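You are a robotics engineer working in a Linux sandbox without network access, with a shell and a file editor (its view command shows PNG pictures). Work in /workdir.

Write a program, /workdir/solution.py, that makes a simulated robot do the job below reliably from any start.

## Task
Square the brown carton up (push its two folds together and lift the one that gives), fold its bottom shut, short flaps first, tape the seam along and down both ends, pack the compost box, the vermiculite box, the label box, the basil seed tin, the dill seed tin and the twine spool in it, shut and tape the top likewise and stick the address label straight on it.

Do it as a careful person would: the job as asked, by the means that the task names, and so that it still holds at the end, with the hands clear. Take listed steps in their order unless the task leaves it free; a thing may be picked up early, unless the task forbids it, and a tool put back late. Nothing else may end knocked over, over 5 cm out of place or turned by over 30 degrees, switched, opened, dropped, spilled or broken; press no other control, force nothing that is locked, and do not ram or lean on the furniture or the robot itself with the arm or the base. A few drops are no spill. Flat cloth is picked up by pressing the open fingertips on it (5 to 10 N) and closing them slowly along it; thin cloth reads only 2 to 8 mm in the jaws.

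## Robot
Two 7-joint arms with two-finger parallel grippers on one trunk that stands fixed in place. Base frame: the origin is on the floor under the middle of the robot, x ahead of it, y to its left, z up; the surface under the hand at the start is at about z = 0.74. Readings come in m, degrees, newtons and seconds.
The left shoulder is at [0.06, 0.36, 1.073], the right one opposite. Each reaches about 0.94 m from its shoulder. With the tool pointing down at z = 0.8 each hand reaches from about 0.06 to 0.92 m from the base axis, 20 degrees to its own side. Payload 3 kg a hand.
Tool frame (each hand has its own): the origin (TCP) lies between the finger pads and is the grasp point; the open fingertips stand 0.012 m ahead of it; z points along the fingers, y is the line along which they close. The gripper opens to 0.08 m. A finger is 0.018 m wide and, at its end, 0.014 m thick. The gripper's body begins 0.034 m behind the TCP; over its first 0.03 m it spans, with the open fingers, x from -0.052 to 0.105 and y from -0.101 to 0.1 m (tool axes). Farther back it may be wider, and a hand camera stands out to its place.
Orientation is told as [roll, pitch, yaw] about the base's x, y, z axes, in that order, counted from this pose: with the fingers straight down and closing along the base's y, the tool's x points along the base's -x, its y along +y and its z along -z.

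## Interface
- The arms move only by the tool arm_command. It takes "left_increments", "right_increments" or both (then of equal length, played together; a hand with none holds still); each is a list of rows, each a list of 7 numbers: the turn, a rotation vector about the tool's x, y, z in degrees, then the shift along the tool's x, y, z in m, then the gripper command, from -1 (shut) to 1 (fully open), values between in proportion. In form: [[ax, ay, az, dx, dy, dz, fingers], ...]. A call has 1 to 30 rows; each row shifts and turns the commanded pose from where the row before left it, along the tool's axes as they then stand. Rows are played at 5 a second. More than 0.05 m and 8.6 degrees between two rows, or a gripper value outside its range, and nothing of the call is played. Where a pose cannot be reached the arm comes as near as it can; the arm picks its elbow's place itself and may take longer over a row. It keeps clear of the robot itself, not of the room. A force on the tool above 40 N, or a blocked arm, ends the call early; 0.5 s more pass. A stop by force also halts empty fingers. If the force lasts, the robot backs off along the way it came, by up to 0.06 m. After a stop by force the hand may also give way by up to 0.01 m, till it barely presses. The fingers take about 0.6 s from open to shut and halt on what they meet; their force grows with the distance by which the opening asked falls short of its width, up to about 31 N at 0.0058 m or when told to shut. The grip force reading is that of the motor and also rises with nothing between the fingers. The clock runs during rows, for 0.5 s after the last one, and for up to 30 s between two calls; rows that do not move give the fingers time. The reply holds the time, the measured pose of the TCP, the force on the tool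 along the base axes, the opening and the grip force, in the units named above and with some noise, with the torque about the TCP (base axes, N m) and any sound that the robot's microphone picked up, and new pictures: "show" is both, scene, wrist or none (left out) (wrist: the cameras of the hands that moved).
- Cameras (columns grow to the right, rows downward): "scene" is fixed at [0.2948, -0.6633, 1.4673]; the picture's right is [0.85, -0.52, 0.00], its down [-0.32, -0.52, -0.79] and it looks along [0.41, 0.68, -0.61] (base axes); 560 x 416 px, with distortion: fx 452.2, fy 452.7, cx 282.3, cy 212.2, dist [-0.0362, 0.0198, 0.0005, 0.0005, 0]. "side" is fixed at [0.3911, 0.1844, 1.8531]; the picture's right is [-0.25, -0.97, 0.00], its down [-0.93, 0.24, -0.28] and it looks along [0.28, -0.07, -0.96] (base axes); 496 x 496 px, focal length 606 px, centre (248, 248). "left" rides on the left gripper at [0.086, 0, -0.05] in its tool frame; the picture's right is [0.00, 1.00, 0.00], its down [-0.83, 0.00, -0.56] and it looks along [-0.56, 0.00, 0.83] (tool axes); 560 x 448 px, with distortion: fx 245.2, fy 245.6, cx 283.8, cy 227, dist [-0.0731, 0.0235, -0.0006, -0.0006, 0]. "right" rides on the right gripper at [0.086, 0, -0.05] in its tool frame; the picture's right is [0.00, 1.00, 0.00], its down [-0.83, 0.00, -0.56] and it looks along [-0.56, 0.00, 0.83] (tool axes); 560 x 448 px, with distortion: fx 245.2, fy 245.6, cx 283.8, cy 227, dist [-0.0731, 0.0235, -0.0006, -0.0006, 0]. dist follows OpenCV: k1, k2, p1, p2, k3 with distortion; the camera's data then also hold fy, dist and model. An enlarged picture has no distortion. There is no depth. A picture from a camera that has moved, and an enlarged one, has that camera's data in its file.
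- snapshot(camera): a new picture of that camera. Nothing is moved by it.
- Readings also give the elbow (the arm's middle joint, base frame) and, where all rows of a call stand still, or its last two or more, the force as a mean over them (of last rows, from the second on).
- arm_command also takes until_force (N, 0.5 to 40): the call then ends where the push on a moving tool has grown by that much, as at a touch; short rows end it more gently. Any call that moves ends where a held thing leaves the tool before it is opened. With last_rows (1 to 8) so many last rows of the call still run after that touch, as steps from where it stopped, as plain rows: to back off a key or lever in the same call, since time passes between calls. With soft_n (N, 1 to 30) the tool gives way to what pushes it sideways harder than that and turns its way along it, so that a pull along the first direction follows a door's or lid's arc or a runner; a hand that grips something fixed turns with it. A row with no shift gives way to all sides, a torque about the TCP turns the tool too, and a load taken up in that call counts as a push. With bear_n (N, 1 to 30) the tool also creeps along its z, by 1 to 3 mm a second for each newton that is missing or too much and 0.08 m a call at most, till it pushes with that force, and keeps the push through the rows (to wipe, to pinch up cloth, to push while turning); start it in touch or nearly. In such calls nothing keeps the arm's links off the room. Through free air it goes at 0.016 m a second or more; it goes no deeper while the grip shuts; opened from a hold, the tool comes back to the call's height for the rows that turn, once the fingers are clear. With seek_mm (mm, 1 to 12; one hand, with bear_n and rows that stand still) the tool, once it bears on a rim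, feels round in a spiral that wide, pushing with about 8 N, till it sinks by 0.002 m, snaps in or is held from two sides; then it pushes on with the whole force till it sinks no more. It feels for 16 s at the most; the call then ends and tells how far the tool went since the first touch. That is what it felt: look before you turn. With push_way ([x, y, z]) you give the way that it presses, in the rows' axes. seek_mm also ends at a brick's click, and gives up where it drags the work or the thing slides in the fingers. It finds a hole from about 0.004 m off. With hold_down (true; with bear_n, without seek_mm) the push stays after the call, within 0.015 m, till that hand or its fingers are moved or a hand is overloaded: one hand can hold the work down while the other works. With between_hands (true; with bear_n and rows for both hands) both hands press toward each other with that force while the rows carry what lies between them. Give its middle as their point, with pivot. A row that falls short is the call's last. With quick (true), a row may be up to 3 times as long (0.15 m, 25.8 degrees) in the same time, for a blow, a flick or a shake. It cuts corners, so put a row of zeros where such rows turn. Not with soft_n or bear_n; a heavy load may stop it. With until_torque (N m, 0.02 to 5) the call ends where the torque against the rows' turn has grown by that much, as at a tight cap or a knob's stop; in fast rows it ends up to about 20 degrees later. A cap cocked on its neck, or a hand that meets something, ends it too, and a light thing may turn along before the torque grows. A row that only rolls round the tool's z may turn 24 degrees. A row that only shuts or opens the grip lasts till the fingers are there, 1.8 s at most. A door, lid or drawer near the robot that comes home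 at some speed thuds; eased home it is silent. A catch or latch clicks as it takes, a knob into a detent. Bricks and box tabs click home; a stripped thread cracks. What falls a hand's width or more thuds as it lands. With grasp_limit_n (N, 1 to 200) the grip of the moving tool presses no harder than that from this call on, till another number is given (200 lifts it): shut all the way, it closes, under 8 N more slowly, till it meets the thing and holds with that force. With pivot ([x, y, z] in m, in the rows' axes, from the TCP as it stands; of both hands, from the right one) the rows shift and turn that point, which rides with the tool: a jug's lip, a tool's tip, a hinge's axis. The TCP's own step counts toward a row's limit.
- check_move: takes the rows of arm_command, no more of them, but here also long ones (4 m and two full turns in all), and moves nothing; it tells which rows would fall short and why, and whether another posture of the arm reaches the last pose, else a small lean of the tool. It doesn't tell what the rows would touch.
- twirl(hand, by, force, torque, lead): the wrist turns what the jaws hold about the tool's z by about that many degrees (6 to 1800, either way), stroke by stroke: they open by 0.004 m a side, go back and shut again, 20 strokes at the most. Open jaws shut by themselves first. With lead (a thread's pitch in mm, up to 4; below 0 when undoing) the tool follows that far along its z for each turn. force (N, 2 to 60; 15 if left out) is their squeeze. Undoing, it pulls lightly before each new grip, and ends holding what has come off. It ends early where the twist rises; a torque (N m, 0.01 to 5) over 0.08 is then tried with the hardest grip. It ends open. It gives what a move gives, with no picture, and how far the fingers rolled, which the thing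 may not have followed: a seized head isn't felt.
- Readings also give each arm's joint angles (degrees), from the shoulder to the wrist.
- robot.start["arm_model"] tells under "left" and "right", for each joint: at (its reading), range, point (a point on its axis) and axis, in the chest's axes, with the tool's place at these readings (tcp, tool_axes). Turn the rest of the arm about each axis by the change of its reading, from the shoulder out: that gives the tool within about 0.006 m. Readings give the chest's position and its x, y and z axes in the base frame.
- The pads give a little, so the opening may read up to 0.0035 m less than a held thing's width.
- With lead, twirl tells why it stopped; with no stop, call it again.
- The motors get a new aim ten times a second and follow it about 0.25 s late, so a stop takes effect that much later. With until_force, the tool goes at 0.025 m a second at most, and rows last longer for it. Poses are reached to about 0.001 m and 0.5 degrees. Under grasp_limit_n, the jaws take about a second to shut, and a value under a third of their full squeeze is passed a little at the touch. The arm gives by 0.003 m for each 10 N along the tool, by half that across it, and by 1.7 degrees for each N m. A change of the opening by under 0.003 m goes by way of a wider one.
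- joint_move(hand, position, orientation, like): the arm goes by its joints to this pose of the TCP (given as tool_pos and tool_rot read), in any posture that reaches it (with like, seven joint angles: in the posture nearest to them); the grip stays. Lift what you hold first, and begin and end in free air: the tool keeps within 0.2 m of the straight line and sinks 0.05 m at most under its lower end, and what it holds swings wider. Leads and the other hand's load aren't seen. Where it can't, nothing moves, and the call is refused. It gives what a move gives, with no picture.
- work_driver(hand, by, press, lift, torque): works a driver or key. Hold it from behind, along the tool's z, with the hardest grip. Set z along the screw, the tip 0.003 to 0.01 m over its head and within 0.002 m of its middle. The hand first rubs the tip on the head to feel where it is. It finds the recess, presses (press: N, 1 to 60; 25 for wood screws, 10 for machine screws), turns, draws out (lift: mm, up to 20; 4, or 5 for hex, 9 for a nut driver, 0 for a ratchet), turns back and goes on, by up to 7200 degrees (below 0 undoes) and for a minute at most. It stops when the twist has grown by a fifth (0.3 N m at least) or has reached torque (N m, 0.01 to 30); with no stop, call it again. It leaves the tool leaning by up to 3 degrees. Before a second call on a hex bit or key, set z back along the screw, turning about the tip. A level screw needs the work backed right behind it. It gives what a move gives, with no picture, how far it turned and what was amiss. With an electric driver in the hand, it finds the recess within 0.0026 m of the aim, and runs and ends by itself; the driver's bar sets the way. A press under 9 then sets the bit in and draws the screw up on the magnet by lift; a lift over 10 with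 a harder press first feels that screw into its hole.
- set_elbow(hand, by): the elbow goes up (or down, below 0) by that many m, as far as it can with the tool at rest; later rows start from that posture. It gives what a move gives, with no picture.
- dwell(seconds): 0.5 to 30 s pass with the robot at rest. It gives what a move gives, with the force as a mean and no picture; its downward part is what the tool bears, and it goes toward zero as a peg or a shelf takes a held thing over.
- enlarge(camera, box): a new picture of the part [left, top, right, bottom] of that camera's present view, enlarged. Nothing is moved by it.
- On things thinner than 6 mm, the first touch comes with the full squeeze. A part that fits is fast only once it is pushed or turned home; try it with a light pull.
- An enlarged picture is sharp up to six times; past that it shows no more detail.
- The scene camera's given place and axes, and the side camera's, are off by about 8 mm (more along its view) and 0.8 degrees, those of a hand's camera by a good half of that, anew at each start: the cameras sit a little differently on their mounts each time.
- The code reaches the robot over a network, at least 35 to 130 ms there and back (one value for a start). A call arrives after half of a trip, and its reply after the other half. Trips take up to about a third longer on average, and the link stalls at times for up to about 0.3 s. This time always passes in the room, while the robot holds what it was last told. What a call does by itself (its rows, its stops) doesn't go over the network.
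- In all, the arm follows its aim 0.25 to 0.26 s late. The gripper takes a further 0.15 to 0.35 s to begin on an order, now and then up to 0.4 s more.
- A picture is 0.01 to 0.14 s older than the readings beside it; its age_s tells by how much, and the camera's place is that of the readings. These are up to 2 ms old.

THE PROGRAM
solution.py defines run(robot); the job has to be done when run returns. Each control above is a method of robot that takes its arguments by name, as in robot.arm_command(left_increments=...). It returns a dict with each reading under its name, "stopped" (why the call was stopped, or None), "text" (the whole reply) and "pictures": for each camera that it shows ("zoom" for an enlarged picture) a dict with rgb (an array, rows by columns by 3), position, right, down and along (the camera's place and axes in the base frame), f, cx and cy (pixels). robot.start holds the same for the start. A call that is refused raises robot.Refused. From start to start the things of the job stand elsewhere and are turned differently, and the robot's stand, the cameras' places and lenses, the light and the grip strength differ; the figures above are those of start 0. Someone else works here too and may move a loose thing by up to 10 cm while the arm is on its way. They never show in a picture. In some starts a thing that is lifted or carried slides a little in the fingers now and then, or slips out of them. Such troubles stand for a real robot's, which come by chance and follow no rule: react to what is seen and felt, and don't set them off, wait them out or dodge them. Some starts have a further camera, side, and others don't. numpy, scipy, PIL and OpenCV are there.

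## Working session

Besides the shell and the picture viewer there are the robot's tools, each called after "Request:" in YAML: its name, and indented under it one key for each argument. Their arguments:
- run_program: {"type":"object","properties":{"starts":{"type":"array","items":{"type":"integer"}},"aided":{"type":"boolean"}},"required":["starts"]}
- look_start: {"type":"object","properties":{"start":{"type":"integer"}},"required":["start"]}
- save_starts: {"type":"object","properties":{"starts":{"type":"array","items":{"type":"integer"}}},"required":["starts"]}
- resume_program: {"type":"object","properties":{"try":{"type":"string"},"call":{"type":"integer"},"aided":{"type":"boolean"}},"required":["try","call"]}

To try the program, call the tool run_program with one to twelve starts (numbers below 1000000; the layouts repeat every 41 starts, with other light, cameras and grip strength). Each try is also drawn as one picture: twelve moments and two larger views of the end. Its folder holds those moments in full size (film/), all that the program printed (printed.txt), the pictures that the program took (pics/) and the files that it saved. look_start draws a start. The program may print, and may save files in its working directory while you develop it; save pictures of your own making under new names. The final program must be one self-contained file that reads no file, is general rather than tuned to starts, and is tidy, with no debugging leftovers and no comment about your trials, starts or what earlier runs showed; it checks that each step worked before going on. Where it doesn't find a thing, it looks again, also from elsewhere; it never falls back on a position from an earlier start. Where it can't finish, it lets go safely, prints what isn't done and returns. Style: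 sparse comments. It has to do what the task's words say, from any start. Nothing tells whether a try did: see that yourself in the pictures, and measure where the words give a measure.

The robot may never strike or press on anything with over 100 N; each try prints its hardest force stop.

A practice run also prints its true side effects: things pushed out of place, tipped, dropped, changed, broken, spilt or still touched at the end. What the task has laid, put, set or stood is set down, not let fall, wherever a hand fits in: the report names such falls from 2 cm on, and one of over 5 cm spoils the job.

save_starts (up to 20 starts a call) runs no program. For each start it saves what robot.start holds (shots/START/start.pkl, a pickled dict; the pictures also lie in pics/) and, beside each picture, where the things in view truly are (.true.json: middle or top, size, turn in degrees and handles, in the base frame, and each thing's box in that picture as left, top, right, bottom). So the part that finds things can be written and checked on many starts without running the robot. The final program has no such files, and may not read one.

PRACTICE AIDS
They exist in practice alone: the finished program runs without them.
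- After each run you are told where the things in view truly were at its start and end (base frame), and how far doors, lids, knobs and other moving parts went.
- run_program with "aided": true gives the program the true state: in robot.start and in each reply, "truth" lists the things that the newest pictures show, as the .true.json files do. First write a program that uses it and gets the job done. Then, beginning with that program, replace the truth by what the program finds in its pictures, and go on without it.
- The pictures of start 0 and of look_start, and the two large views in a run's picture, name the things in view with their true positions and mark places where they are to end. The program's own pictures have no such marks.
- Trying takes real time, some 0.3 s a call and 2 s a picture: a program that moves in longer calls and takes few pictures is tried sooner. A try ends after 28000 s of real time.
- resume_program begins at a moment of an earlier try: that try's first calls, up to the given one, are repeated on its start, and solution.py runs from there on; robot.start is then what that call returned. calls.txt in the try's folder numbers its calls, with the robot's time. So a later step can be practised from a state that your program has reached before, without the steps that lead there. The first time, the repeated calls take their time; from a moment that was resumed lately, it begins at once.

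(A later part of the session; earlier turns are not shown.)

```bash
cd /workdir; sed -n 400,876p src/f_job.py
```

```text
            lean = np.interp(angle, (10, 55, 68, 95, 110), (20, 20, 7, 7, 0))
            z, across = -Z * cos(lean) - u * sin(lean), u * cos(lean) - Z * sin(lean)
            fold = crease + 0.1495 * (cos(angle) * u + sin(angle) * Z)
            if angle < 68:
                inset = np.interp(angle, (10, 30), (0, 0.003))
                p = fold + (CARD * sin(angle) - squeeze) * u - 0.02 * across - (TIP - inset) * z
            else:
                sink = np.interp(angle, (70, 85, 100, 120), (0, 0.003, 0.003, 0.0005))
                p = fold + (CARD - squeeze - 0.04 * cos(lean)) * u + (CARD - sink) * Z + 0.02 * across - TIP * z
            return p, frame(z, near), 0.04

        return pose

    def open_flat(self):
        """One hand stops the lower fold; the other pushes the fold that gives and lifts it past upright."""
        arms, c, u = self.arms, self.flat.centre(), self.flat.axis()
        still = 'left' if u[1] < 0 else 'right'
        mover = OTHER[still]
        push = self.wall_pusher(c + 0.0295 * u + CARD * Z, u)
        stop = inner_tip_at(c - 0.192 * u + CARD * Z, leaning(-u, 8), 0.06)
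        beside = shifted(push(2.3), 0.017 * u - 0.0005 * Z)
        arms.travel({still: shifted(stop, 0.03 * Z), mover: shifted(beside, 0.03 * Z)}, TABLE + 0.1,
                    {still: [stop, (stop[0], leaning(-u, 28))], mover: [push(a) for a in steps(3, 133, 10)]})
        arms.go({still: [shifted(stop, 0.008 * Z)], mover: [beside]}, step=0.012)
        for hand, pose, low in ((still, stop, 0.001), (mover, beside, 0.0042)):
            beyond = arms.touch(hand, shifted(pose, -low * Z), -0.005 * Z, 2.5, 0.002)
            if abs(beyond) > 0.005:
                raise Failed('the table was not felt beside the carton')
            arms.mount[hand][8] -= beyond
            arms.resync(hand)
        arms.go({still: [stop, shifted(stop, 0.01 * u)], mover: [beside]})
        if abs(arms.touch(mover, shifted(beside, -0.014 * u), -0.012 * u, 4, 0.02)) > 0.012:
            raise Failed('the fold was not felt')
        corner = arms.place(still) + arms.axes(still) @ vec(-0.009, 0, TIP)
        crease = level(corner + 0.2095 * u, TABLE + CARD)
        push = self.wall_pusher(crease, u)

        def stopping(angle):
            lean = np.interp(angle, (30, 60), (8, 28))
            z = max(CARD, 0.018 * sin(lean) + 0.0012)
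            back = np.interp(angle, (0, 30, 60, 75), (0, -0.001, 0, -0.0015))
            if angle > 70:
                back = min(back, ((z + 0.0644) * cos(angle) - CARD) / sin(angle) - 0.0126)
            return inner_tip_at(level(corner + back * u, TABLE + z), leaning(-u, lean))

        for angles in ((2.3, 3, 5, 7, 10), range(13, 41, 3), range(43, 65, 3), range(66, 93, 2)):
            arms.go({still: [stopping(a) for a in angles], mover: [push(a) for a in angles]}, hold=2)
        arms.shift(still, -0.01 * u + 0.01 * Z, -0.035 * u + 0.12 * Z)
        self.carton.expect(crease - 0.105 * u, bearing(u), HALF_WIDTH)
        self.rest(still)
        self.overbend(mover, push, u, 133)

    def square_up(self):
        arms = self.arms
        if self.carton.pose is None:
            self.bring_flat()
            self.open_flat()
        for extra in range(1, RETRIES + 1):
            middle, u, _ = self.measure()
            mover = 'right' if u[1] < 0 else 'left'
            if self.carton.pose[3] < 9:
                self.front = np.cross(Z, u)
                return
            push, wall = self.wall_pusher(level(middle + 0.105 * u, TABLE + CARD), u), 90 - self.carton.pose[3]
            arms.travel({mover: shifted(push(wall), 0.04 * Z + 0.004 * u)}, self.height(),
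                        {mover: [push(a) for a in steps(wall, 140, 10)]})
            arms.move(mover, shifted(push(wall), 0.004 * u), *map(push, steps(wall, 92, 3)), step=0.01)
            self.overbend(mover, push, u, 133 + 3 * extra)
        raise Failed('the carton does not stay square')

    def overbend(self, hand, push, u, angle):
        self.arms.move(hand, *map(push, steps(94, angle, 3)))
        self.arms.wait(7)
        self.arms.move(hand, *map(push, steps(angle - 3, 90, -3)), hold=2)
        self.arms.shift(hand, 0.01 * Z + 0.003 * u, step=0.005)
        self.arms.shift(hand, 0.05 * Z + 0.04 * u)

    # ------------------------------------------------------------ turning the carton

    def tumble(self, angle, ahead, touch, lead=(0.5, 0.6)):
        """Lifts the carton between both hands, turns it about its length and stands it at the work place."""
        arms, carton, lead = self.arms, self.carton, dict(zip(HANDS, lead))
        start, below = carton.centre(carton.middle), carton.middle
        spin = wrap(self.stand[2] - carton.pose[2], 180)
        u = heading(self.stand[2] - spin)
        touch = touch[0] * np.cross(Z, u) + touch[1] * Z

        def pose(hand, t, gap, lift=0.015):
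            whole = turn(Z, spin * t) @ turn(u, angle * t)
            out, up, lean = -SIDE[hand] * u, turn(u, -angle * lead[hand]) @ Z, 20 if hand == 'left' else 45
            middle = level(start + (self.stand - start) * t, TABLE + below * cos(angle * t) + ahead * abs(sin(angle * t)) + lift)
            R = whole @ frame(-up * cos(lean) - out * sin(lean), out)
            return inner_tip_at(middle + whole @ (touch + out * (HALF_LENGTH + gap)), R, 0.02)

        times = np.linspace(0, 1, 17)
        arms.fly({h: [pose(h, 0, 0.04, 0.1)] for h in HANDS},
                 {h: [pose(h, 0, 0.03, 0), *[pose(h, t, 0) for t in times], pose(h, 1, 0.03, 0.12)] for h in HANDS})
        arms.go({h: [pose(h, 0, 0.03, 0.02), pose(h, 0, 0.015, 0)] for h in HANDS})
        gap = -0.002
        for _ in range(4):
            arms.go({h: [pose(h, 0, gap, 0)] for h in HANDS}, step=0.006, hold=2)
            squeeze = (arms.force('right') - arms.force('left')) @ u / 2
            if squeeze > 6.5 or gap < -0.008:
                break
            gap -= min(0.003, (8.5 - squeeze) / 2400)
        if squeeze < 4:
            arms.go({h: [pose(h, 0, 0.03, 0), pose(h, 0, 0.04, 0.12)] for h in HANDS})
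            raise Failed('the carton was not between the hands')
        arms.go({h: [pose(h, t, gap) for t in times] for h in HANDS}, step=0.02)
        arms.go({h: [pose(h, 1, gap, 0), pose(h, 1, 0.01, 0)] for h in HANDS}, step=0.004)
        arms.go({h: [pose(h, 1, 0.03, 0), pose(h, 1, 0.03, 0.12)] for h in HANDS})
        carton.expect(self.stand, self.stand[2], ahead, *(() if angle else carton.pose[[4, 6]]))

    def stand_up(self):
        """Stands the open carton on its top flaps."""
        if self.carton.middle == HALF_WIDTH:
            if self.carton.axis()[1] < 0:
                self.tumble(-90, ON_FLAPS, (-0.015, 0.053), (0.3, 0.3))
            else:
                self.tumble(90, ON_FLAPS, (0.015, 0.053))
            self.measure()

    def turn_over(self):
        self.carton.bottom = HALF_HEIGHT
        for below, ahead, touch in ((ON_FLAPS, HALF_WIDTH, (0.053, 0.025)), (HALF_WIDTH, HALF_HEIGHT, (0.015, 0.053))):
            if self.carton.middle == below:
                self.tumble(90, ahead, touch)
                self.measure()

    # ------------------------------------------------------------ flaps

    def frame(self):
        return self.carton.centre(self.carton.middle), self.carton.axis(), np.cross(Z, self.carton.axis())

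    def splay(self, angle):
        """Bends both long flaps outward, out of the hands' way."""
        arms, (middle, u, w) = self.arms, self.frame()
        out, start = facing(w), max(0, *self.carton.pose[6:]) + 10

        def pose(h, a):
            hinge = middle + LONG_HINGE * Z + 0.075 * out[h] + 0.02 * np.cross(Z, out[h]) * (start > 20)
            return on_flap(hinge, out[h], a, 0.055, 22, inside=True)

        arms.travel({h: shifted(pose(h, start), 0.07 * Z + 0.05 * out[h]) for h in HANDS}, self.height(),
                    {h: [pose(h, a) for a in steps(start, angle, -20)] for h in HANDS})
        arms.go({h: [shifted(pose(h, start), 0.04 * Z), pose(h, start)] for h in HANDS}, step=0.025)
        arms.go({h: [pose(h, a) for a in steps(start - 10, angle, -5)] for h in HANDS}, hold=4)
        arms.go({h: [pose(h, a) for a in range(angle, -20, 10)] + [shifted(pose(h, -25), 0.05 * Z)] for h in HANDS})
        self.carton.pose[6:] = sprung = 0.6 * angle + 8
        self.measure()
        if max(self.carton.pose[6:]) > sprung + 15:
            raise Failed('the long flaps do not stay out of the way')

    def fold_pair(self, long, start, end, lean, radius, stay=1):
        arms, (middle, u, w) = self.arms, self.frame()
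        out = facing(w if long else u)
        hinge = {h: middle + (LONG_HINGE * Z + 0.075 * out[h] if long else SHORT_HINGE * Z + 0.105 * out[h]) for h in HANDS}

        def pose(h, a):
            return folding(hinge[h], out[h], a, radius, lean)

        def above(h, a, off):
            return (level(pose(h, a)[0] + off * out[h], hinge[h][2] + 0.13), *pose(h, a)[1:])

        arms.travel({h: above(h, start, 0.01) for h in HANDS}, self.height(),
                    {h: [pose(h, a) for a in steps(start, end, 20)] for h in HANDS})
        arms.go({h: [shifted(pose(h, start), 0.01 * out[h])] for h in HANDS}, step=0.025)
        arms.go({h: [pose(h, a) for a in steps(start, end, 6)] for h in HANDS})
        arms.wait(stay)
        arms.go({h: [pose(h, a) for a in np.arange(end, 59, -8)] + [above(h, 60, 0.06)] for h in HANDS})

    def shut_bottom(self):
        if min(self.carton.pose[6:]) < 30:
            self.splay(-70)
            self.fold_pair(False, -10, 157, 18, 0.034, 12)
            self.carton.pose[4:6] = 87
            self.measure()
            self.fold_pair(True, -60, 98, 35, 0.04)
            self.carton.pose[6:] = 48
            self.measure()
        if min(self.carton.pose[6:]) < 30:
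            raise Failed('the long flaps did not fold')
        self.press_shut()

    def press_shut(self):
        middle, u, _ = self.frame()
        R, spot = leaning(-u, 30), middle + HALF_HEIGHT * Z - 0.075 * u
        self.arms.travel({'left': outer_tip_at(spot + 0.09 * Z, R, OPEN)}, self.height(), {'left': [outer_tip_at(spot, R)]})
        self.arms.move('left', outer_tip_at(spot + 0.05 * Z, R), outer_tip_at(spot + 0.002 * Z, R), step=0.008)
        self.hold_flaps(spot, R, 14, 'seam')

    def hold_flaps(self, spot, R, force, where):
        self.arms.press('left', outer_tip_at(spot - 0.002 * Z, R), force, 8, hold_down=True)
        lowest = self.arms.place('left') + self.arms.axes('left') @ vec(0.009, 0, TIP)
        if not -0.012 < lowest[2] - spot[2] < 0.005:
            raise Failed('the flaps do not lie flat')
        self.holding = where
        self.carton.pose[4:] = 90

    def shut_top(self):
        """The short flaps spring back over the goods, so one hand holds while the other folds."""
        arms = self.arms
        self.measure()
        if min(self.carton.pose[6:]) > 45:
            self.press_shut()
            return
        self.open_top()
        self.fold_pair(False, -8, 106, 18, 0.045)
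        self.carton.pose[4:6] = 53
        middle, u, w = self.measure()
        out, rim, top = facing(w), middle + LONG_HINGE * Z, middle + HALF_HEIGHT * Z

        def pose(h, a):
            return folding(rim + 0.075 * out[h] + (0.06 if h == 'right' else -0.02) * u, out[h], a, 0.04, 35)

        def fold(h):
            p, R, gap = pose(h, -82)
            way = [(p + 0.015 * out[h], R), *[pose(h, a) for a in steps(-82, 97, 6)]]
            arms.fly({h: [(level(p + 0.02 * out[h], rim[2] + 0.13), R, gap)]}, {h: way})
            arms.move(h, *way, hold=2)

        holding = inner_tip_at(rim + 0.045 * w + 0.006 * Z, leaning(w, 25), OPEN)
        arms.travel({'left': shifted(holding, 0.07 * Z)}, self.height(), {'left': [holding]})
        arms.move('left', holding, step=0.01, hold=1)
        fold('right')
        arms.move('left', shifted(holding, 0.054 * Z + 0.02 * w), shifted(holding, 0.094 * Z + 0.08 * w))
        fold('left')
        arms.move('left', *[pose('left', a) for a in range(90, 10, -8)], shifted(pose('left', 18), 0.06 * Z + 0.03 * w))
        R, spot = leaning(-u, 30), top - 0.075 * u
        arms.fly({'left': [outer_tip_at(spot + 0.045 * w + 0.11 * Z, R, OPEN)]}, {'left': [outer_tip_at(spot, R)]})
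        arms.move('left', *[outer_tip_at(spot + side * w + up * Z, R) for side, up in
                            ((0.045, 0.048), (-0.005, 0.048), (-0.005, 0.02), (0, 0.002))], step=0.01)
        self.hold_flaps(spot, R, 14, 'seam')
        arms.shift('right', 0.03 * Z, 0.15 * Z + 0.1 * u)

    # ------------------------------------------------------------ tape

    def seal(self, shut):
        if not self.holding:
            shut()
        for _ in range(RETRIES + 1):
            choice = self.choose(self.gun, least=2)
            if choice and self.take(self.gun, *choice):
                break
        else:
            raise Failed('the tape gun could not be gripped')
        self.tape()
        place = self.gun.pose
        if self.packed:
            self.zones = [ground(PEEL_ZONE, self.label.pose)]
            place = self.place_aside(*self.held, self.homes[self.gun], 0.006)
        self.set_down(place)
        self.rest('right')
        self.measure()
        if min(self.carton.pose[6:]) < 78 or not self.tape_shows():
            raise Failed('the tape does not hold all along')

    def tape(self):
        """Runs the tape up one end, along the seam and down the other end, while the left hand holds the flaps."""
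        arms, (middle, u, w) = self.arms, self.frame()
        top = middle + HALF_HEIGHT * Z
        first, last = top + HALF_LENGTH * u, top - HALF_LENGTH * u

        def at(edge, ahead, up, tilt):
            return self.seated(gun_pose(edge - ahead * u + up * Z, -u, tilt))

        def roll(edge, *points, **options):
            arms.move('right', *[at(edge, *p) for p in points], **options)
            self.check_hold()
            return arms.heard

        self.check_seat()
        arms.steer('right', [*arms.by('right', 0.16 * Z), at(first, -0.06, 0.06, -15), at(first, -0.04, 0.03, -15)],
                   [at(first, -0.03, -TAIL, -28), at(first, -0.006, -TAIL, -28), at(first, -0.006, 0.012, -28),
                    at(first, 0.005, 0.012, -15), at(first, 0.065, 0.012, -15), at(first, 0.15, 0.012, 14),
                    at(last, 0, 0.012, 40), at(last, 0.012, -0.008, 65), at(last, 0.012, -TAIL, 65), at(last, 0.015, -TAIL, 35)])
        self.check_seat()
        if np.abs(self.slip / (14, 6, 22)).max() > 1:
            raise Failed('the tape gun has slid in the jaws')
        roll(first, (-0.028, -TAIL, -28), step=0.02, hold=2)
        beyond = arms.touch('right', at(first, -0.012, -TAIL, -28), -0.016 * u, 2, 0.002)
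        if abs(beyond) > 0.012:
            raise Failed('the roller did not meet the carton')
        first, last = first - beyond * u, last - beyond * u
        heard = roll(first, (-0.006, -TAIL, -28), step=0.003, hold=3) + roll(first, (-0.006, -0.006, -28), step=0.005, hold=2)
        if 'rip' not in heard:
            raise Failed('the tape did not take on the end')
        roll(first, (-0.009, 0.002, -28), (-0.009, 0.009, -25), (-0.005, 0.015, -20), (0.002, 0.015, -15),
             (0.005, 0.0105, -15), step=0.004, sweep=2.5)
        arms.press('right', arms.aim['right'], 6, 3)
        arms.press('right', shifted(arms.aim['right'], -0.06 * u), 6, 2, step=0.004)
        if 'rip' not in arms.heard or 'snap' in arms.heard:
            raise Failed('the tape did not take on the flaps')
        if self.holding == 'seam':
            self.hold_aside()
        tilt = -15
        for ahead, next_tilt in ((0.09, -8), (0.12, 2), (0.15, 14), (0.18, 26), (0.21, 38)):
            up = arms.place('right')[2] - at(first, 0, 0, tilt)[0][2]
            tilt = next_tilt
            arms.press('right', at(first, ahead, up, tilt), 6, 3, step=0.006, sweep=2)
            self.check_hold()
            if not arms.arrived('right', at(first, ahead, 0.012, tilt), 0.014):
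                raise Failed('the roller did not follow the seam')
        roll(last, (0.002, 0.011, 45), (0.008, 0.008, 52), (0.0115, 0.001, 60), (0.0105, -0.008, 65), (0.008, -0.012, 65),
             (0.007, -0.03, 65), (0.007, -TAIL, 65), step=0.004, sweep=2, hold=2)
        for ahead, tilt in ((0.0125, 55), (0.013, 45), (0.0125, 41), (0.014, 37), (0.015, 33)):
            if 'snap' in roll(last, (ahead, -TAIL, tilt), step=0.006, sweep=2, hold=2):
                break
        roll(last, (0.035, -TAIL, 41), step=0.01)
        self.release_flaps()
        arms.move('right', at(last, 0.035, 0.03, 41), gun_pose(top + 0.07 * Z - 0.03 * w, -u, 10), step=0.03)

    def hold_aside(self):
        """Once the tape holds the flaps, the left hand leaves the seam and steadies the carton from its side."""
        arms, (middle, u, w) = self.arms, self.frame()
        R, spot = leaning(w, 35), middle + HALF_HEIGHT * Z + 0.066 * w
        self.holding = None
        arms.shift('left', 0.02 * Z, step=0.005)
        arms.shift('left', 0.06 * Z - 0.05 * u)
        arms.steer('left', [(outer_tip_at(spot + 0.07 * Z + 0.08 * w - 0.15 * u, R)[0], leaning(unit(w - u), 35)),
                            outer_tip_at(spot + 0.06 * Z + 0.05 * w, R)], [outer_tip_at(spot, R)], elbow=40)
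        arms.move('left', outer_tip_at(spot + 0.006 * Z, R))
        self.hold_flaps(spot, R, 16, 'side')

    def release_flaps(self):
        self.holding = None
        self.arms.shift('left', 0.03 * Z, step=0.01)
        self.arms.shift('left', 0.12 * Z + 0.06 * self.frame()[2])
        self.rest('left')

    def tape_shows(self):
        """Compares the colour on the seam's line with the card's beside it, on top and on both ends."""
        middle, u, w = self.frame()
        top = middle + HALF_HEIGHT * Z
        spots = [(top + a * u, Z) for a in np.linspace(-0.09, 0.09, 7)]
        spots += [(top + k * HALF_LENGTH * u - down * Z, k * u) for k in (1, -1) for down in (0.012, 0.028)]
        shown = []
        for spot, normal in spots:
            found = [view.sample(view.tone[..., 1] - view.tone[..., 0], spot + np.outer((-0.05, -0.007, 0.007, 0.05), w))[0]
                     for view in self.views if unit(view.eye - spot) @ normal > 0.15]
            shown.append(max([abs(v[1:3].mean() - v[::3].mean()) for v in found], default=1))
        self.shown = shown
        return min(shown) > 0.06

    # ------------------------------------------------------------ packing

    def open_top(self):
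        if max(self.carton.pose[6:]) > -58:
            self.splay(-135)

    def pack(self):
        self.open_top()
        for good in self.goods:
            for _ in range(2 * RETRIES):
                if good not in self.packed:
                    self.pack_one(good)
            if good not in self.packed:
                raise Failed(f'the {good.name} could not be packed')

    def pack_one(self, good):
        arms = self.arms
        choice = self.choose(good, packing=True)
        if choice is None:
            self.put_aside(good)
            return
        hand, grasp = choice
        if not self.take(good, hand, grasp):
            return
        middle, u, w = self.frame()
        spot, R = middle + good.slot[0] * u + good.slot[1] * w, leaning(-np.sign(good.slot[0]) * u, 0)
        rim = middle[2] + LONG_HINGE
        arms.travel({hand: (level(spot, self.height()), R)}, self.height(), {hand: [(level(spot, rim - 0.04), R)]})
        arms.move(hand, (level(spot, rim), R), step=0.03)
        arms.touch(hand, (level(spot, rim - 0.037), R), -0.008 * Z, 4)
        self.check_hold()
        arms.grip(hand, grasp.width + 0.006)
        self.packed.append(good)
        self.held = None
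        arms.move(hand, (level(spot, self.height()), R))

    # ------------------------------------------------------------ label

    def stick_label(self):
        """Peels the label off by its overhanging end, lowers it onto the front flap and presses it down."""
        arms, label = self.arms, self.label
        middle, u, w = self.frame()
        spot = middle + (HALF_HEIGHT - 0.0005) * Z + 0.036 * np.sign(self.front @ w) * w
        self.rest('left')

        def end(ahead, up):
            return pinching(label.centre(0.08 + up) + (ahead - 0.043) * label.axis(), label.axis(), 45)

        views = self.look({'right': (*end(-0.05, 0.06), 0.03)}, {'right': [end(0, 0), end(0, 0.145)]})
        self.locate(label, 'right', views)
        arms.travel({'right': end(-0.04, 0.002)}, arms.place('right')[2] - 0.01)
        arms.move('right', end(0, 0.002), step=0.01, hold=1)
        arms.move('right', (*end(0, -0.003), SHUT), hold=5)
        arms.move('right', end(0, 0.01), end(0.005, 0.035), end(0.01, 0.065), end(0, 0.105), end(-0.04, 0.145), step=0.01)

        def lowering(angle):
            dip = max(angle, 45)
            free = 0.105 * (1 - math.radians(dip - angle) ** 2 / 10)
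            return pinching(spot - 0.057 * u + free * (cos(angle) * u + sin(angle) * Z), -u, dip)

        R = leaning(-u, 25)
        arms.fly({'right': [pinching(spot - 0.057 * u + 0.14 * Z, -u, 90)]}, {'right': [lowering(75), lowering(45), lowering(14)]}, hold=4)
        self.look({'left': looking(spot - 0.26 * u + 0.24 * Z, spot - 0.057 * u + 0.07 * Z, w)})
        arms.move('right', shifted(lowering(75), 0.02 * Z), step=0.01, hold=2)
        arms.move('right', lowering(75), step=0.004, hold=2)
        arms.move('right', *map(lowering, steps(70, 14, -5)), hold=2)
        arms.travel({'left': outer_tip_at(spot - 0.04 * u + 0.05 * Z, R, 0.03)}, self.height(),
                    {'left': [outer_tip_at(spot + side * u, R) for side in (-0.05, 0.05)]})
        arms.move('left', outer_tip_at(spot - 0.04 * u + 0.008 * Z, R), step=0.02)
        arms.move('left', outer_tip_at(spot - 0.04 * u - 0.003 * Z, R), step=0.004, hold=2)
        arms.grip('right', 0.012, 5)
        arms.shift('right', 0.04 * u, step=0.004)
        arms.shift('right', 0.1 * Z + 0.08 * u)
        for ahead in (0.047, 0.025, 0.005, -0.015, -0.035, -0.05):
            arms.move('left', *arms.by('left', 0.015 * Z), outer_tip_at(spot - ahead * u + 0.01 * Z, R))
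            arms.move('left', outer_tip_at(spot - ahead * u - 0.003 * Z, R), step=0.005, hold=2)
        arms.shift('left', 0.03 * Z)
        self.measure()

    # ------------------------------------------------------------ the whole

    def steps(self):
        return [('find the things', self.survey), ('square the carton', self.square_up),
                ('stand it on end', self.stand_up), ('shut and tape its bottom', lambda: self.seal(self.shut_bottom)),
                ('turn it over', self.turn_over), ('pack the goods', self.pack),
                ('shut and tape its top', lambda: self.seal(self.shut_top)), ('stick the label on', self.stick_label),
                ('put things back', self.put_back)]

    def let_go(self):
        """After a mishap: lifts the hands, and sets down or looks for what was held."""
        arms = self.arms
        for hand in self.free_hands():
            arms.resync(hand)
            push = arms.force(hand)
            arms.shift(hand, 0.008 * unit(push) * (dist(push) > 5) + 0.01 * Z, 0.1 * Z, step=0.02)
        if self.held:
            thing, hand, grasp = self.held
            if self.gripping():
                self.set_down(self.place_aside(thing, hand, grasp, thing.pose, 0))
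            else:
                self.held = None
                arms.grip(hand, OPEN, 2)
                if dist(arms.place(hand)[:2], hand_pose(thing.pose, grasp)[0][:2]) > 0.05:
                    thing.pose = vec(*arms.place(hand)[:2], thing.pose[2])
                self.locate(thing, hand)
        self.rest(*self.free_hands())

    def attempt(self, step):
        for tries in range(2 * RETRIES):
            try:
                if tries:
                    self.let_go()
                    if self.carton.pose is not None and not self.holding:
                        self.measure()
                return step()
            except Failed as trouble:
                print(f'Trouble: {trouble}.')
        raise Failed('it did not work out')


def run(robot):
    job = Job(robot)
    steps = job.steps()
    for k, (_, step) in enumerate(steps):
        try:
            job.attempt(step)
        except (Failed, robot.Refused):
            print('Not done: ' + ', '.join(name for name, _ in steps[k:]) + '.')
            job.holding = None
            with contextlib.suppress(Failed, robot.Refused):
                job.let_go()
            return
    print('The carton is packed, taped and labelled.')
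```

```bash
cd /workdir; cat tools/mock.py; cat src/z_dev.py; cat tools/mall.sh tools/build.py
```

```text
"""Offline kinematic mock: python errors, reach, clearances. usage: mock.py [-v] [-fast] N.."""
import sys,glob,pickle,time,traceback,os
import numpy as np
sys.path.insert(0,'/workdir/tools'); import fol
src=''.join(open(f).read() for f in sorted(glob.glob('/workdir/src/[a-y]_*.py')))
open(f'/tmp/sol{os.getpid()}.py','w').write(src); os.replace(f'/tmp/sol{os.getpid()}.py','/tmp/sol.py'); exec(compile(src,'/tmp/sol.py','exec'))
np.set_printoptions(precision=3,suppress=True,linewidth=170)
ST=pickle.load(open('/workdir/shots/0/start.pkl','rb')); AM=ST['arm_model']
def fkp(h,q):
    m=AM[h]; R=np.eye(3); t=vec(0,0,1.073); P=[]
    for i in range(7):
        a=unit(m['axis'][i]); p=np.array(m['point'][i]); P.append(R@p+t)
        Q=turn(a,q[i]-m['at'][i]); t=t+R@(p-Q@p); R=R@Q
    return np.array(P)
COL={'flat carton':(150,110,70),'carton':(150,110,70),'tape gun':(170,40,35),'address label':(235,235,235),'leaflet':(205,200,180),'compost box':(150,110,70),'vermiculite box':(210,180,50),'label box':(225,225,225),'basil seed tin':(50,130,60),'dill seed tin':(50,90,170),'twine spool':(160,120,75)}
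TRACE=os.environ.get('TRACE')
class Mock:
    class Refused(Exception): pass
    def __init__(s,lay,verbose):
        s.lay,s.tab=lay; s.v=verbose; s.n=0; s.t=0; s.job=None; s.notes={}; s.held={}
        s.p={h:vec(*ST[h+'_tool_pos']) for h in HANDS}; s.R={h:DOWN.copy() for h in HANDS}; s.q={h:vec(*ST[h+'_joint angles']) for h in HANDS}
        s.g={h:.08 for h in HANDS}; s.F={h:np.zeros(3) for h in HANDS}; s.start=dict(s.reply(),arm_model=AM); s.ob={}
    def reply(s,stopped=None,text=''):
        s.n+=1; o=dict(t=s.t,stopped=stopped,text=text,pictures={})
        for h in HANDS:
            o.update({h+'_tool_pos':s.p[h].tolist(),h+'_tool_rot':Rotation.from_matrix(s.R[h]@DOWN.T).as_euler('xyz',degrees=True).tolist(),h+'_contact_force':s.F[h].tolist(),h+'_ft_torque':[0,0,0],h+'_finger_gap':s.g[h],h+'_joint angles':s.q[h].tolist(),h+'_gripper_force':0})
        return o
    def site(s):
        f=sys._getframe(); out=[]
        while f:
            if f.f_code.co_filename=='/tmp/sol.py' and isinstance(f.f_locals.get('self'),Job): out.append(f)
            f=f.f_back
        return out
    def note(s,kind,val,extra=''):
        k=('>'.join(f'{f.f_code.co_name}:{f.f_lineno}' for f in s.site()[::-1] if f.f_code.co_name not in('look','attempt'))[-60:],kind)
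        if k not in s.notes or val<s.notes[k][0]: s.notes[k]=(val,extra,s.n)
    def check(s,h):
        j=s.job; p,R=s.p[h],s.R[h]; names=[f.f_code.co_name for f in s.site()]
        pts=hand_points(s.g[h]); pts=p+pts[pts[:,2]>-.2]@R.T; P=fkp(h,s.q[h])
        arm=np.vstack([np.linspace(P[3],P[5],8),np.linspace(P[5],p-.16*R[:,2],4)])
        for t in s.world():
            if t.name in s.held.values() : continue
            key=(t.name,tuple(t.pose),getattr(t,'middle',0))
            if key not in s.ob: s.ob[key]=[ConvexHull(placed(b+(np.arange(len(b))%2)[:,None]*vec(0,0,1e-4),t.pose)).equations for b in t.bodies()]
            d=min((pts@E[:,:3].T+E[:,3]).max(1).min() for E in s.ob[key]); a=min((arm@E[:,:3].T+E[:,3]).max(1).min() for E in s.ob[key])-.055
            box=t.name in('carton','flat carton'); transit=any(n in('look','rest') for n in names) or sys._getframe(3).f_code.co_name in('fly','steer') or sys._getframe(2).f_code.co_name=='steer'
            mine=any(f.f_locals.get('thing') is t for f in s.site()) or t.name=='address label' and 'stick_label' in names and h=='right'
            if (d<.003 and not (box and not transit) and not (mine and not transit)) : s.note(f'{h} hand near {t.name}',d)
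            if a<(-.01 if box else .01): s.note(f'{h} ARM near {t.name}',a)
        if h in s.held and s.held[h]=='tape gun':
            G=np.vstack(j.gun.bodies()); hp,hR,_=hand_pose(vec(0,0,0),GUN_GRASP); G=(placed(G,vec(0,0,0))-hp)@hR@R.T+p
            for t in s.world():
                if t is j.gun or t.name=='carton' and sys._getframe(2).f_code.co_name!='steer' and sys._getframe(3).f_code.co_name!='fly': continue
                d=min((G@E[:,:3].T+E[:,3]).max(1).min() for E in s.ob[(t.name,tuple(t.pose),getattr(t,'middle',0))])
                if d<.002: s.note(f'GUN near {t.name}',d)
        o=OTHER[h]; Po=fkp(o,s.q[o]); oa=np.vstack([np.linspace(Po[3],Po[5],8),np.linspace(Po[5],s.p[o]-.07*s.R[o][:,2],5)])
        d=np.linalg.norm(np.vstack([arm,p-.07*R[:,2]])[:,None]-oa,axis=-1).min()
        if d<.11: s.note('arms close',d)
        if s.held.get(h)=='tape gun':
            d=np.linalg.norm(np.vstack([G,pts])[:,None]-oa,axis=-1).min()-.06
            if d<.015: s.note('gun/hand near other arm',d)
        if pts[:,2].min()<TABLE-.006: s.note(f'{h} under table',pts[:,2].min()-TABLE)
    def track(s,h,p,R,like=None):
        if like is not None:
            q,m=postures(h,p,R)
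            if not len(q): raise s.Refused('no')
            i=np.argmin(((q-like)**2).sum(1)); q1,ok=fol.follow(h,q[i],*s.off(h,p,R))
            P=np.array([fol.fk(h,s.q[h]+(q1-s.q[h])*t)[0] for t in np.linspace(0,1,9)]); dev=np.linalg.norm(P-np.linspace(P[0],P[-1],9),axis=1).max()
            if dev>.2 or P[:,2].min()<min(P[0,2],P[-1,2])-.05: s.note(f'{h} REFUSED',-dev); raise s.Refused('no way')
            if dev>.05: s.note(f'{h} jm swing',-dev)
        else: q1,ok=fol.follow(h,s.q[h],*s.off(h,p,R))
        m=np.minimum(q1-JOINT_MIN,JOINT_MAX-q1); m[[0,2]]+=10*(abs(q1[1])<25)
        if not ok: s.note(f'{h} SHORT',-1,(p,q1.round())); return False
        if m.min()<3 or q1[3]>169: s.note(f'{h} margin j{m.argmin()+1}',m.min(),(p,q1.round()))
        s.q[h]=q1; s.p[h]=p; s.R[h]=R; return True
    def off(s,h,p,R): return p,R
    def arm_command(s,**kw):
        rows={h:kw[h+'_increments'] for h in HANDS if h+'_increments' in kw}; n={len(r) for r in rows.values()}
        assert len(n)==1 and 1<=min(n)<=30,n
        import json; json.dumps(kw)
        fr=s.site(); name=fr[0].f_code.co_name; stop=None; text=''
        for h,rs in rows.items():
            for r in rs:
                assert len(r)==7 and dist(r[:3])<=8.6 and dist(r[3:6])<=.05 and -1<=r[6]<=1,r
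        for i in range(min(n)):
            for h,rs in rows.items():
                r=rs[i]; g=(r[6]+1)*.04
                if g<.001 and name=='take': s.held[h]=fr[0].f_locals['thing'].name; s.w=fr[0].f_locals['grasp'].width-.001
                if g>.001: s.held.pop(h,None)
                s.g[h]=s.w if h in s.held else g
                if dist(r[:6])>0:
                    if not s.track(h,s.p[h]+s.R[h]@r[3:6],s.R[h]@Rotation.from_rotvec(r[:3],degrees=True).as_matrix()): return s.reply()
                    s.check(h)
            s.t+=.2 if 'until_force' not in kw else max(.2,dist(r[3:6])/.025)
        s.t+=.7
        if TRACE and TRACE in [f.f_code.co_name for f in fr]: print('      ',s.n,fr[0].f_code.co_name,fr[0].f_lineno,*[(h[0],s.p[h],s.q[h].round()) for h in rows])
        if 'until_force' in kw and name!='take':
            f=sys._getframe(); back=0
            while f and f.f_code.co_name!='touch': f=f.f_back
            if f: back=dist(f.f_locals['way'])
            s.p[h]=s.p[h]-back*unit(s.R[h]@r[3:6]); stop='changed by as much as was asked'
        for h in HANDS: s.F[h]=np.zeros(3)
        if name=='tumble' and 'u' in fr[0].f_locals and 'gap' in fr[0].f_locals and 'squeeze' not in fr[0].f_locals: u=fr[0].f_locals['u']; s.F={'right':7*u,'left':-7*u}
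        if name=='tumble' and 'squeeze' in fr[0].f_locals and min(n)>12: s.job.carton.pose=vec(5,5,*s.job.carton.pose[2:])
        return s.reply(stop,'heard: rip' if name in('tape','roll') else '')
    def joint_move(s,hand,position,orientation,like):
        s.nj=getattr(s,'nj',0)+1
        R=Rotation.from_euler('xyz',orientation,degrees=True).as_matrix()@DOWN
        s.track(hand,vec(*position),R,vec(*like)); s.check(hand); s.t+=2.5
        if TRACE and TRACE in [f.f_code.co_name for f in s.site()]: print('       jm',hand[0],s.p[hand],s.q[hand].round())
        return s.reply()
    def set_elbow(s,hand,by):
        s.ne=getattr(s,'ne',0)+1
        s.q[hand]=fol.elbow_up(hand,s.q[hand]); s.t+=2; return s.reply()
    def dwell(s,seconds): s.t+=seconds; return s.reply()
    def world(s):
        j=s.job; out=[]
        for t in [j.flat if j.carton.pose is None else j.carton,j.gun,j.label,j.leaflet]+[g for g in j.goods if g not in j.packed]:
            if t.pose is None:
                import copy; t=copy.copy(t); t.pose=s.lay[t.name]
            out.append(t)
        return out
    def snapshot(s,camera):
        h=camera; A=(s.R[h]@CAMERA_AXES).T
        pic=dict(position=s.p[h]+s.R[h]@CAMERA,right=A[0],down=A[1],along=A[2],f=245.2,fy=245.6,cx=283.8,cy=227,dist=[-0.0731,0.0235,-0.0006,-0.0006,0],rgb=np.full((448,560,3),(120,150,125),np.uint8))
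        if not FAST:
            v=View(pic,np.zeros(9),.08,None); im=pic['rgb']
            for t in sorted(s.world(),key=lambda t:-dist(t.centre(),v.eye)):
                for b in t.shape(t.pose):
                    c=placed(b,t.pose); c=(c[:,None,None]+(c[None,:,None]-c[:,None,None])*vec(0,.25,.5)[:,None]).reshape(-1,3); c=c[v.local(c)[:,2]>.03]
                    if len(c)>3:
                        px=v.pixels(c); cv2.fillConvexPoly(im,(px[hull(px)]*16).astype(np.int32),COL[t.name],cv2.LINE_AA,4)
            s.lastpic=im
        s.n+=1; return dict(pictures={h:pic},text='')
if __name__=='__main__':
    FAST='-slow' not in sys.argv; V='-v' in sys.argv
    _follow,_find,_fit=follow,find,fit
    for n in [int(a) for a in sys.argv[1:] if a[0]!='-']:
        lay=pickle.load(open(f'/workdir/tmp/lays/{n}.pkl','rb')); m=Mock(lay,V); job=m.job=Job(m); t0=time.time()
        def find(t,*a,**k):
            if t.pose is None: t.pose=lay[0][t.name].copy()
            return True
        def follow(t,views):
            if not FAST and t.name=='carton':
                p=t.pose.copy(); ok=_follow(t,views); print('   follow',ok,t.pose-p,agreement(t,views)); t.pose=p
            return True
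        if FAST: agreement=lambda *a:(1,1)
        def fit(*a,**k):
            if not FAST and len(a)==3: _fit(*a)
        hub_slip=lambda v:np.zeros(3)
        Job.tape_shows=lambda j:True
        bare_cells=lambda v:np.c_[lay[1],np.full(len(lay[1]),TABLE)]
        if os.path.exists('/workdir/tools/mockpatch.py'): exec(open('/workdir/tools/mockpatch.py').read())
        try:
            for name,step in job.steps():
                step()
                if V: print('  ',name,m.n,round(m.t))
            if hasattr(job,'finish'): job.finish()
            print(n,'done',m.n,'calls',round(m.t),'s; cpu',round(time.time()-t0),'jm',m.nj,'elbow',getattr(m,'ne',0))
        except Failed as e: print(n,'FAILED',name,e,[f'{f.name}:{f.lineno}' for f in traceback.extract_tb(e.__traceback__)][1:])
        except Exception: print(n,'CRASH',traceback.format_exc()[-900:])
        for k,v in m.notes.items(): print('    ',v[2],*k,round(v[0],3),v[1] if V else '')


# ==== development harness (not part of the final program)
import pickle, traceback, time as _time, os
_log = open('log.txt', 'w')
def log(*a):
    print(*[np.round(x, 4).tolist() if isinstance(x, np.ndarray) else round(float(x), 4) if isinstance(x, float) else x for x in a], file=_log, flush=True)
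class Spy:
    def __init__(s, r, n): s.r = r; s.n = n; s.start = r.start; s.Refused = r.Refused; s.T = {}; s.note(r.start); s.pics = []; s.last = r.start
    def note(s, out):
        for x in out.get('truth') or []: s.T[x['name']] = dict(x, n=s.n)
    def __getattr__(s, k):
        def call(**kw):
            fr = [f for f in traceback.extract_stack()[:-1] if f.filename == __file__ or f.filename.endswith('solution.py')]
            where = '>'.join(f'{f.name}:{f.lineno}' for f in fr if f.name not in ('run', 'call', 'go', 'move', 'shift', 'fly', 'view', 'look', '<listcomp>', 'wrapped'))[-70:]
            try: out = getattr(s.r, k)(**kw)
            except s.r.Refused as e:
                log('   REFUSED', where, k, str(e)[:160]); raise
            s.n += 1; s.note(out)
            extra = [x for x in out['text'].split('\n') if not any(x.startswith(p) for p in ('t:', 'left_', 'right_', 'stops so far', 'chest', 'right joints', 'left joints'))]
            if k == 'snapshot':
                s.pics.append((s.n, kw['camera'], out['pictures'][kw['camera']], out.get('truth'), s.last.get(kw['camera'] + '_finger_gap')))
                log(s.n, where, 'PIC', kw['camera']); return out
            s.last = out
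            hs = [h for h in HANDS if h + '_increments' in kw or kw.get('hand') == h] or HANDS
            log(s.n, out['t'], where, *[f"|{h[0]} {np.round(out[h + '_tool_pos'], 3).tolist()} F{out[h + '_contact_force']} g{out[h + '_finger_gap']:.3f} q{np.round(out[h + '_joint angles']).astype(int).tolist()}".replace(', ', ',') for h in hs], *(['\n      !', str(extra)[:260]] if extra else []))
            return out
        return call
def true_pose(th, T):
    n = {'flat carton': 'brown carton', 'tape gun': 'red tape gun', 'carton': 'brown carton'}.get(th.name, th.name)
    if n not in T or th.pose is None: return ''
    x = T[n]; c = np.array(x['centre'][:2]); y = x['yaw']
    if th.name == 'flat carton': c = c + .075 * heading(y)[:2]
    if th.name == 'carton' and th.middle != HALF_WIDTH:
        w = heading(y + 90)[:2]; c = c + .07675 * w * np.sign((th.pose[:2] - c) @ w)
    if n == 'red tape gun': y += 180
    if n == 'address label': y += 90
    fl = ' '.join(sorted(''.join(w[0] for w in k.split()[2:]) + f"={v['now']:.0f}" for k, v in T.items() if 'now' in v and th.name == 'carton' and v['n'] >= x['n'] - 1))
    return f"err(mm,deg) {np.round((th.pose[:2] - c) * 1e3, 1).tolist()} {wrap(th.pose[2] - y, 180):.1f} tilt {x.get('tilt')} age {SPY.n - x['n']} {fl}"
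def _wrap(fn):
    def wrapped(thing, views, *a, **k):
        ok = fn(thing, views, *a, **k)
        log('   ', fn.__name__, thing.name, ok, thing.pose if thing.pose is not None else None, np.array(agreement(thing, views)).round(2) if thing.pose is not None else '', true_pose(thing, SPY.T))
        SPY.fits.append((SPY.n, len(views), thing.name, ok, thing.pose, getattr(thing, 'middle', None)))
        return ok
    return wrapped
follow, find = _wrap(follow), _wrap(find)
_hub = hub_slip
def hub_slip(view):
    out = _hub(view); log('    hub', out.round(1), {k: v for k, v in SPY.T.get('red tape gun', {}).items() if k in ('tilt', 'yaw')}); return out
_shows = Job.tape_shows
def _ts(job):
    ok = _shows(job); log('    tape shows', ok, np.round(job.shown, 2)); return ok
Job.tape_shows = _ts
_print = print
def print(*a, **k):
    if 'file' not in k: log('  >>>', *a)
    _print(*a, **k)
def run(robot):
    global SPY
    k0, state = 0, None
    if RESUME:
        n0, k0, state = pickle.load(open(RESUME, 'rb'))
    SPY = Spy(robot, n0 if RESUME else 0); SPY.__dict__['fits'] = []
    SPY.start.setdefault('arm_model', None)
    job = Job(SPY)
    if state:
        arms = state.pop('arms'); job.arms.__dict__.update(arms)
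        for t in [job.flat, job.gun, job.label, job.leaflet, job.carton] + job.goods: t.__dict__.update(state['things'][t.name])
        job.__dict__.update(state['job']); job.packed = [g for g in job.goods if g.name in state['packed']]
        job.homes = {t: state['homes'][t.name] for t in [job.gun, job.label, job.leaflet] + job.goods if t.name in state['homes']}
    try:
        for k, (name, step) in enumerate(job.steps()):
            if k < k0: continue
            things = [job.flat, job.gun, job.label, job.leaflet, job.carton] + job.goods
            pickle.dump((SPY.n, k, dict(arms={a: v for a, v in job.arms.__dict__.items() if a not in ('robot', 'last')},
                things={t.name: {a: v for a, v in t.__dict__.items() if a in ('pose', 'middle', 'bottom', 'face', 'size', 'parts', 'hold')} for t in things}, packed=[g.name for g in job.packed], homes={t.name: p for t, p in job.homes.items()},
                job={a: v for a, v in job.__dict__.items() if a not in ('arms', 'flat', 'gun', 'label', 'leaflet', 'carton', 'goods', 'packed', 'homes', 'views')})), open(f'state{k}.pkl', 'wb'))
            if k > LAST: break
            log('=====', k, name, 'call', SPY.n); t0 = _time.process_time()
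            job.attempt(step) if hasattr(job, 'attempt') else step()
            log('      cpu', round(_time.process_time() - t0, 1))
            if k == 0: pickle.dump(({t.name: t.pose for t in job.others()}, job.table), open('layout.pkl', 'wb'))
            if k == 0: log('   mounts', *[m * 1e3 for m in job.arms.mount.values()], *[f'\n      {t.name} {np.round(t.pose, 3).tolist()} {true_pose(t, SPY.T)}' for t in job.others()])
    except Exception as e:
        log('FAILED', traceback.format_exc()[-700:]); print('FAILED', name, repr(e))
        try:
            for h in HANDS: SPY.snapshot(camera=h)
        except Exception: pass
    pickle.dump((SPY.pics, SPY.fits, job.arms.mount), open('pics.pkl', 'wb'))
#!/bin/bash
# mall.sh N..: mock on two cores, aggregated notes
cd /workdir; export OMP_NUM_THREADS=1 OPENBLAS_NUM_THREADS=1
L="$@"; [ -z "$L" ] && L=$(seq 0 40 | grep -vxE '1|19|31|33')
echo $L | tr ' ' '\n' | xargs -P2 -I{} sh -c 'python3 tools/mock.py -v {} > tmp/mock_{}.txt 2>&1'
python3 - $L <<'P'
import sys,re,collections
A=collections.defaultdict(list); done=[]
for n in sys.argv[1:]:
    t=open(f'/workdir/tmp/mock_{n}.txt').read()
    if ' done ' in t: done.append(re.search(r'calls (\d+) s',t)[1])
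    else: print([l[:260] for l in t.split('\n') if 'FAILED' in l or 'CRASH' in l or 'Error' in l])
    for m in re.finditer(r'^     \d+ (\S*) (.*?) (-?[\d.]+) ',t,re.M):
        A[('>'.join(m[1].split('>')[-2:]),m[2])].append((float(m[3]),n))
print(len(done),'done; times',min(done,key=int,default=0),max(done,key=int,default=0))
for k,v in sorted(A.items(),key=lambda kv:kv[0][::-1]): print(*k,len({n for _,n in v}),min(v),','.join(sorted({n for _,n in v},key=int)[:6]))
P
import sys,glob,pickle
# build.py final | build.py LAST [RUN STEP]
src=''.join(open(f).read() for f in sorted(glob.glob('/workdir/src/[a-y]_*.py')))
if sys.argv[1]!='final':
    res=None
    if len(sys.argv)>2:
        res=glob.glob(f'/workdir/runs/{sys.argv[2]}')[0]+f'/state{sys.argv[3]}.pkl'; print('resume at call',pickle.load(open(res,'rb'))[0])
    src+=open('/workdir/src/z_dev.py').read()+f'LAST={sys.argv[1]}\nRESUME={res!r}\n'
compile(src,'solution.py','exec'); open('/workdir/solution.py','w').write(src); print(src.count('\n'),'lines')
```

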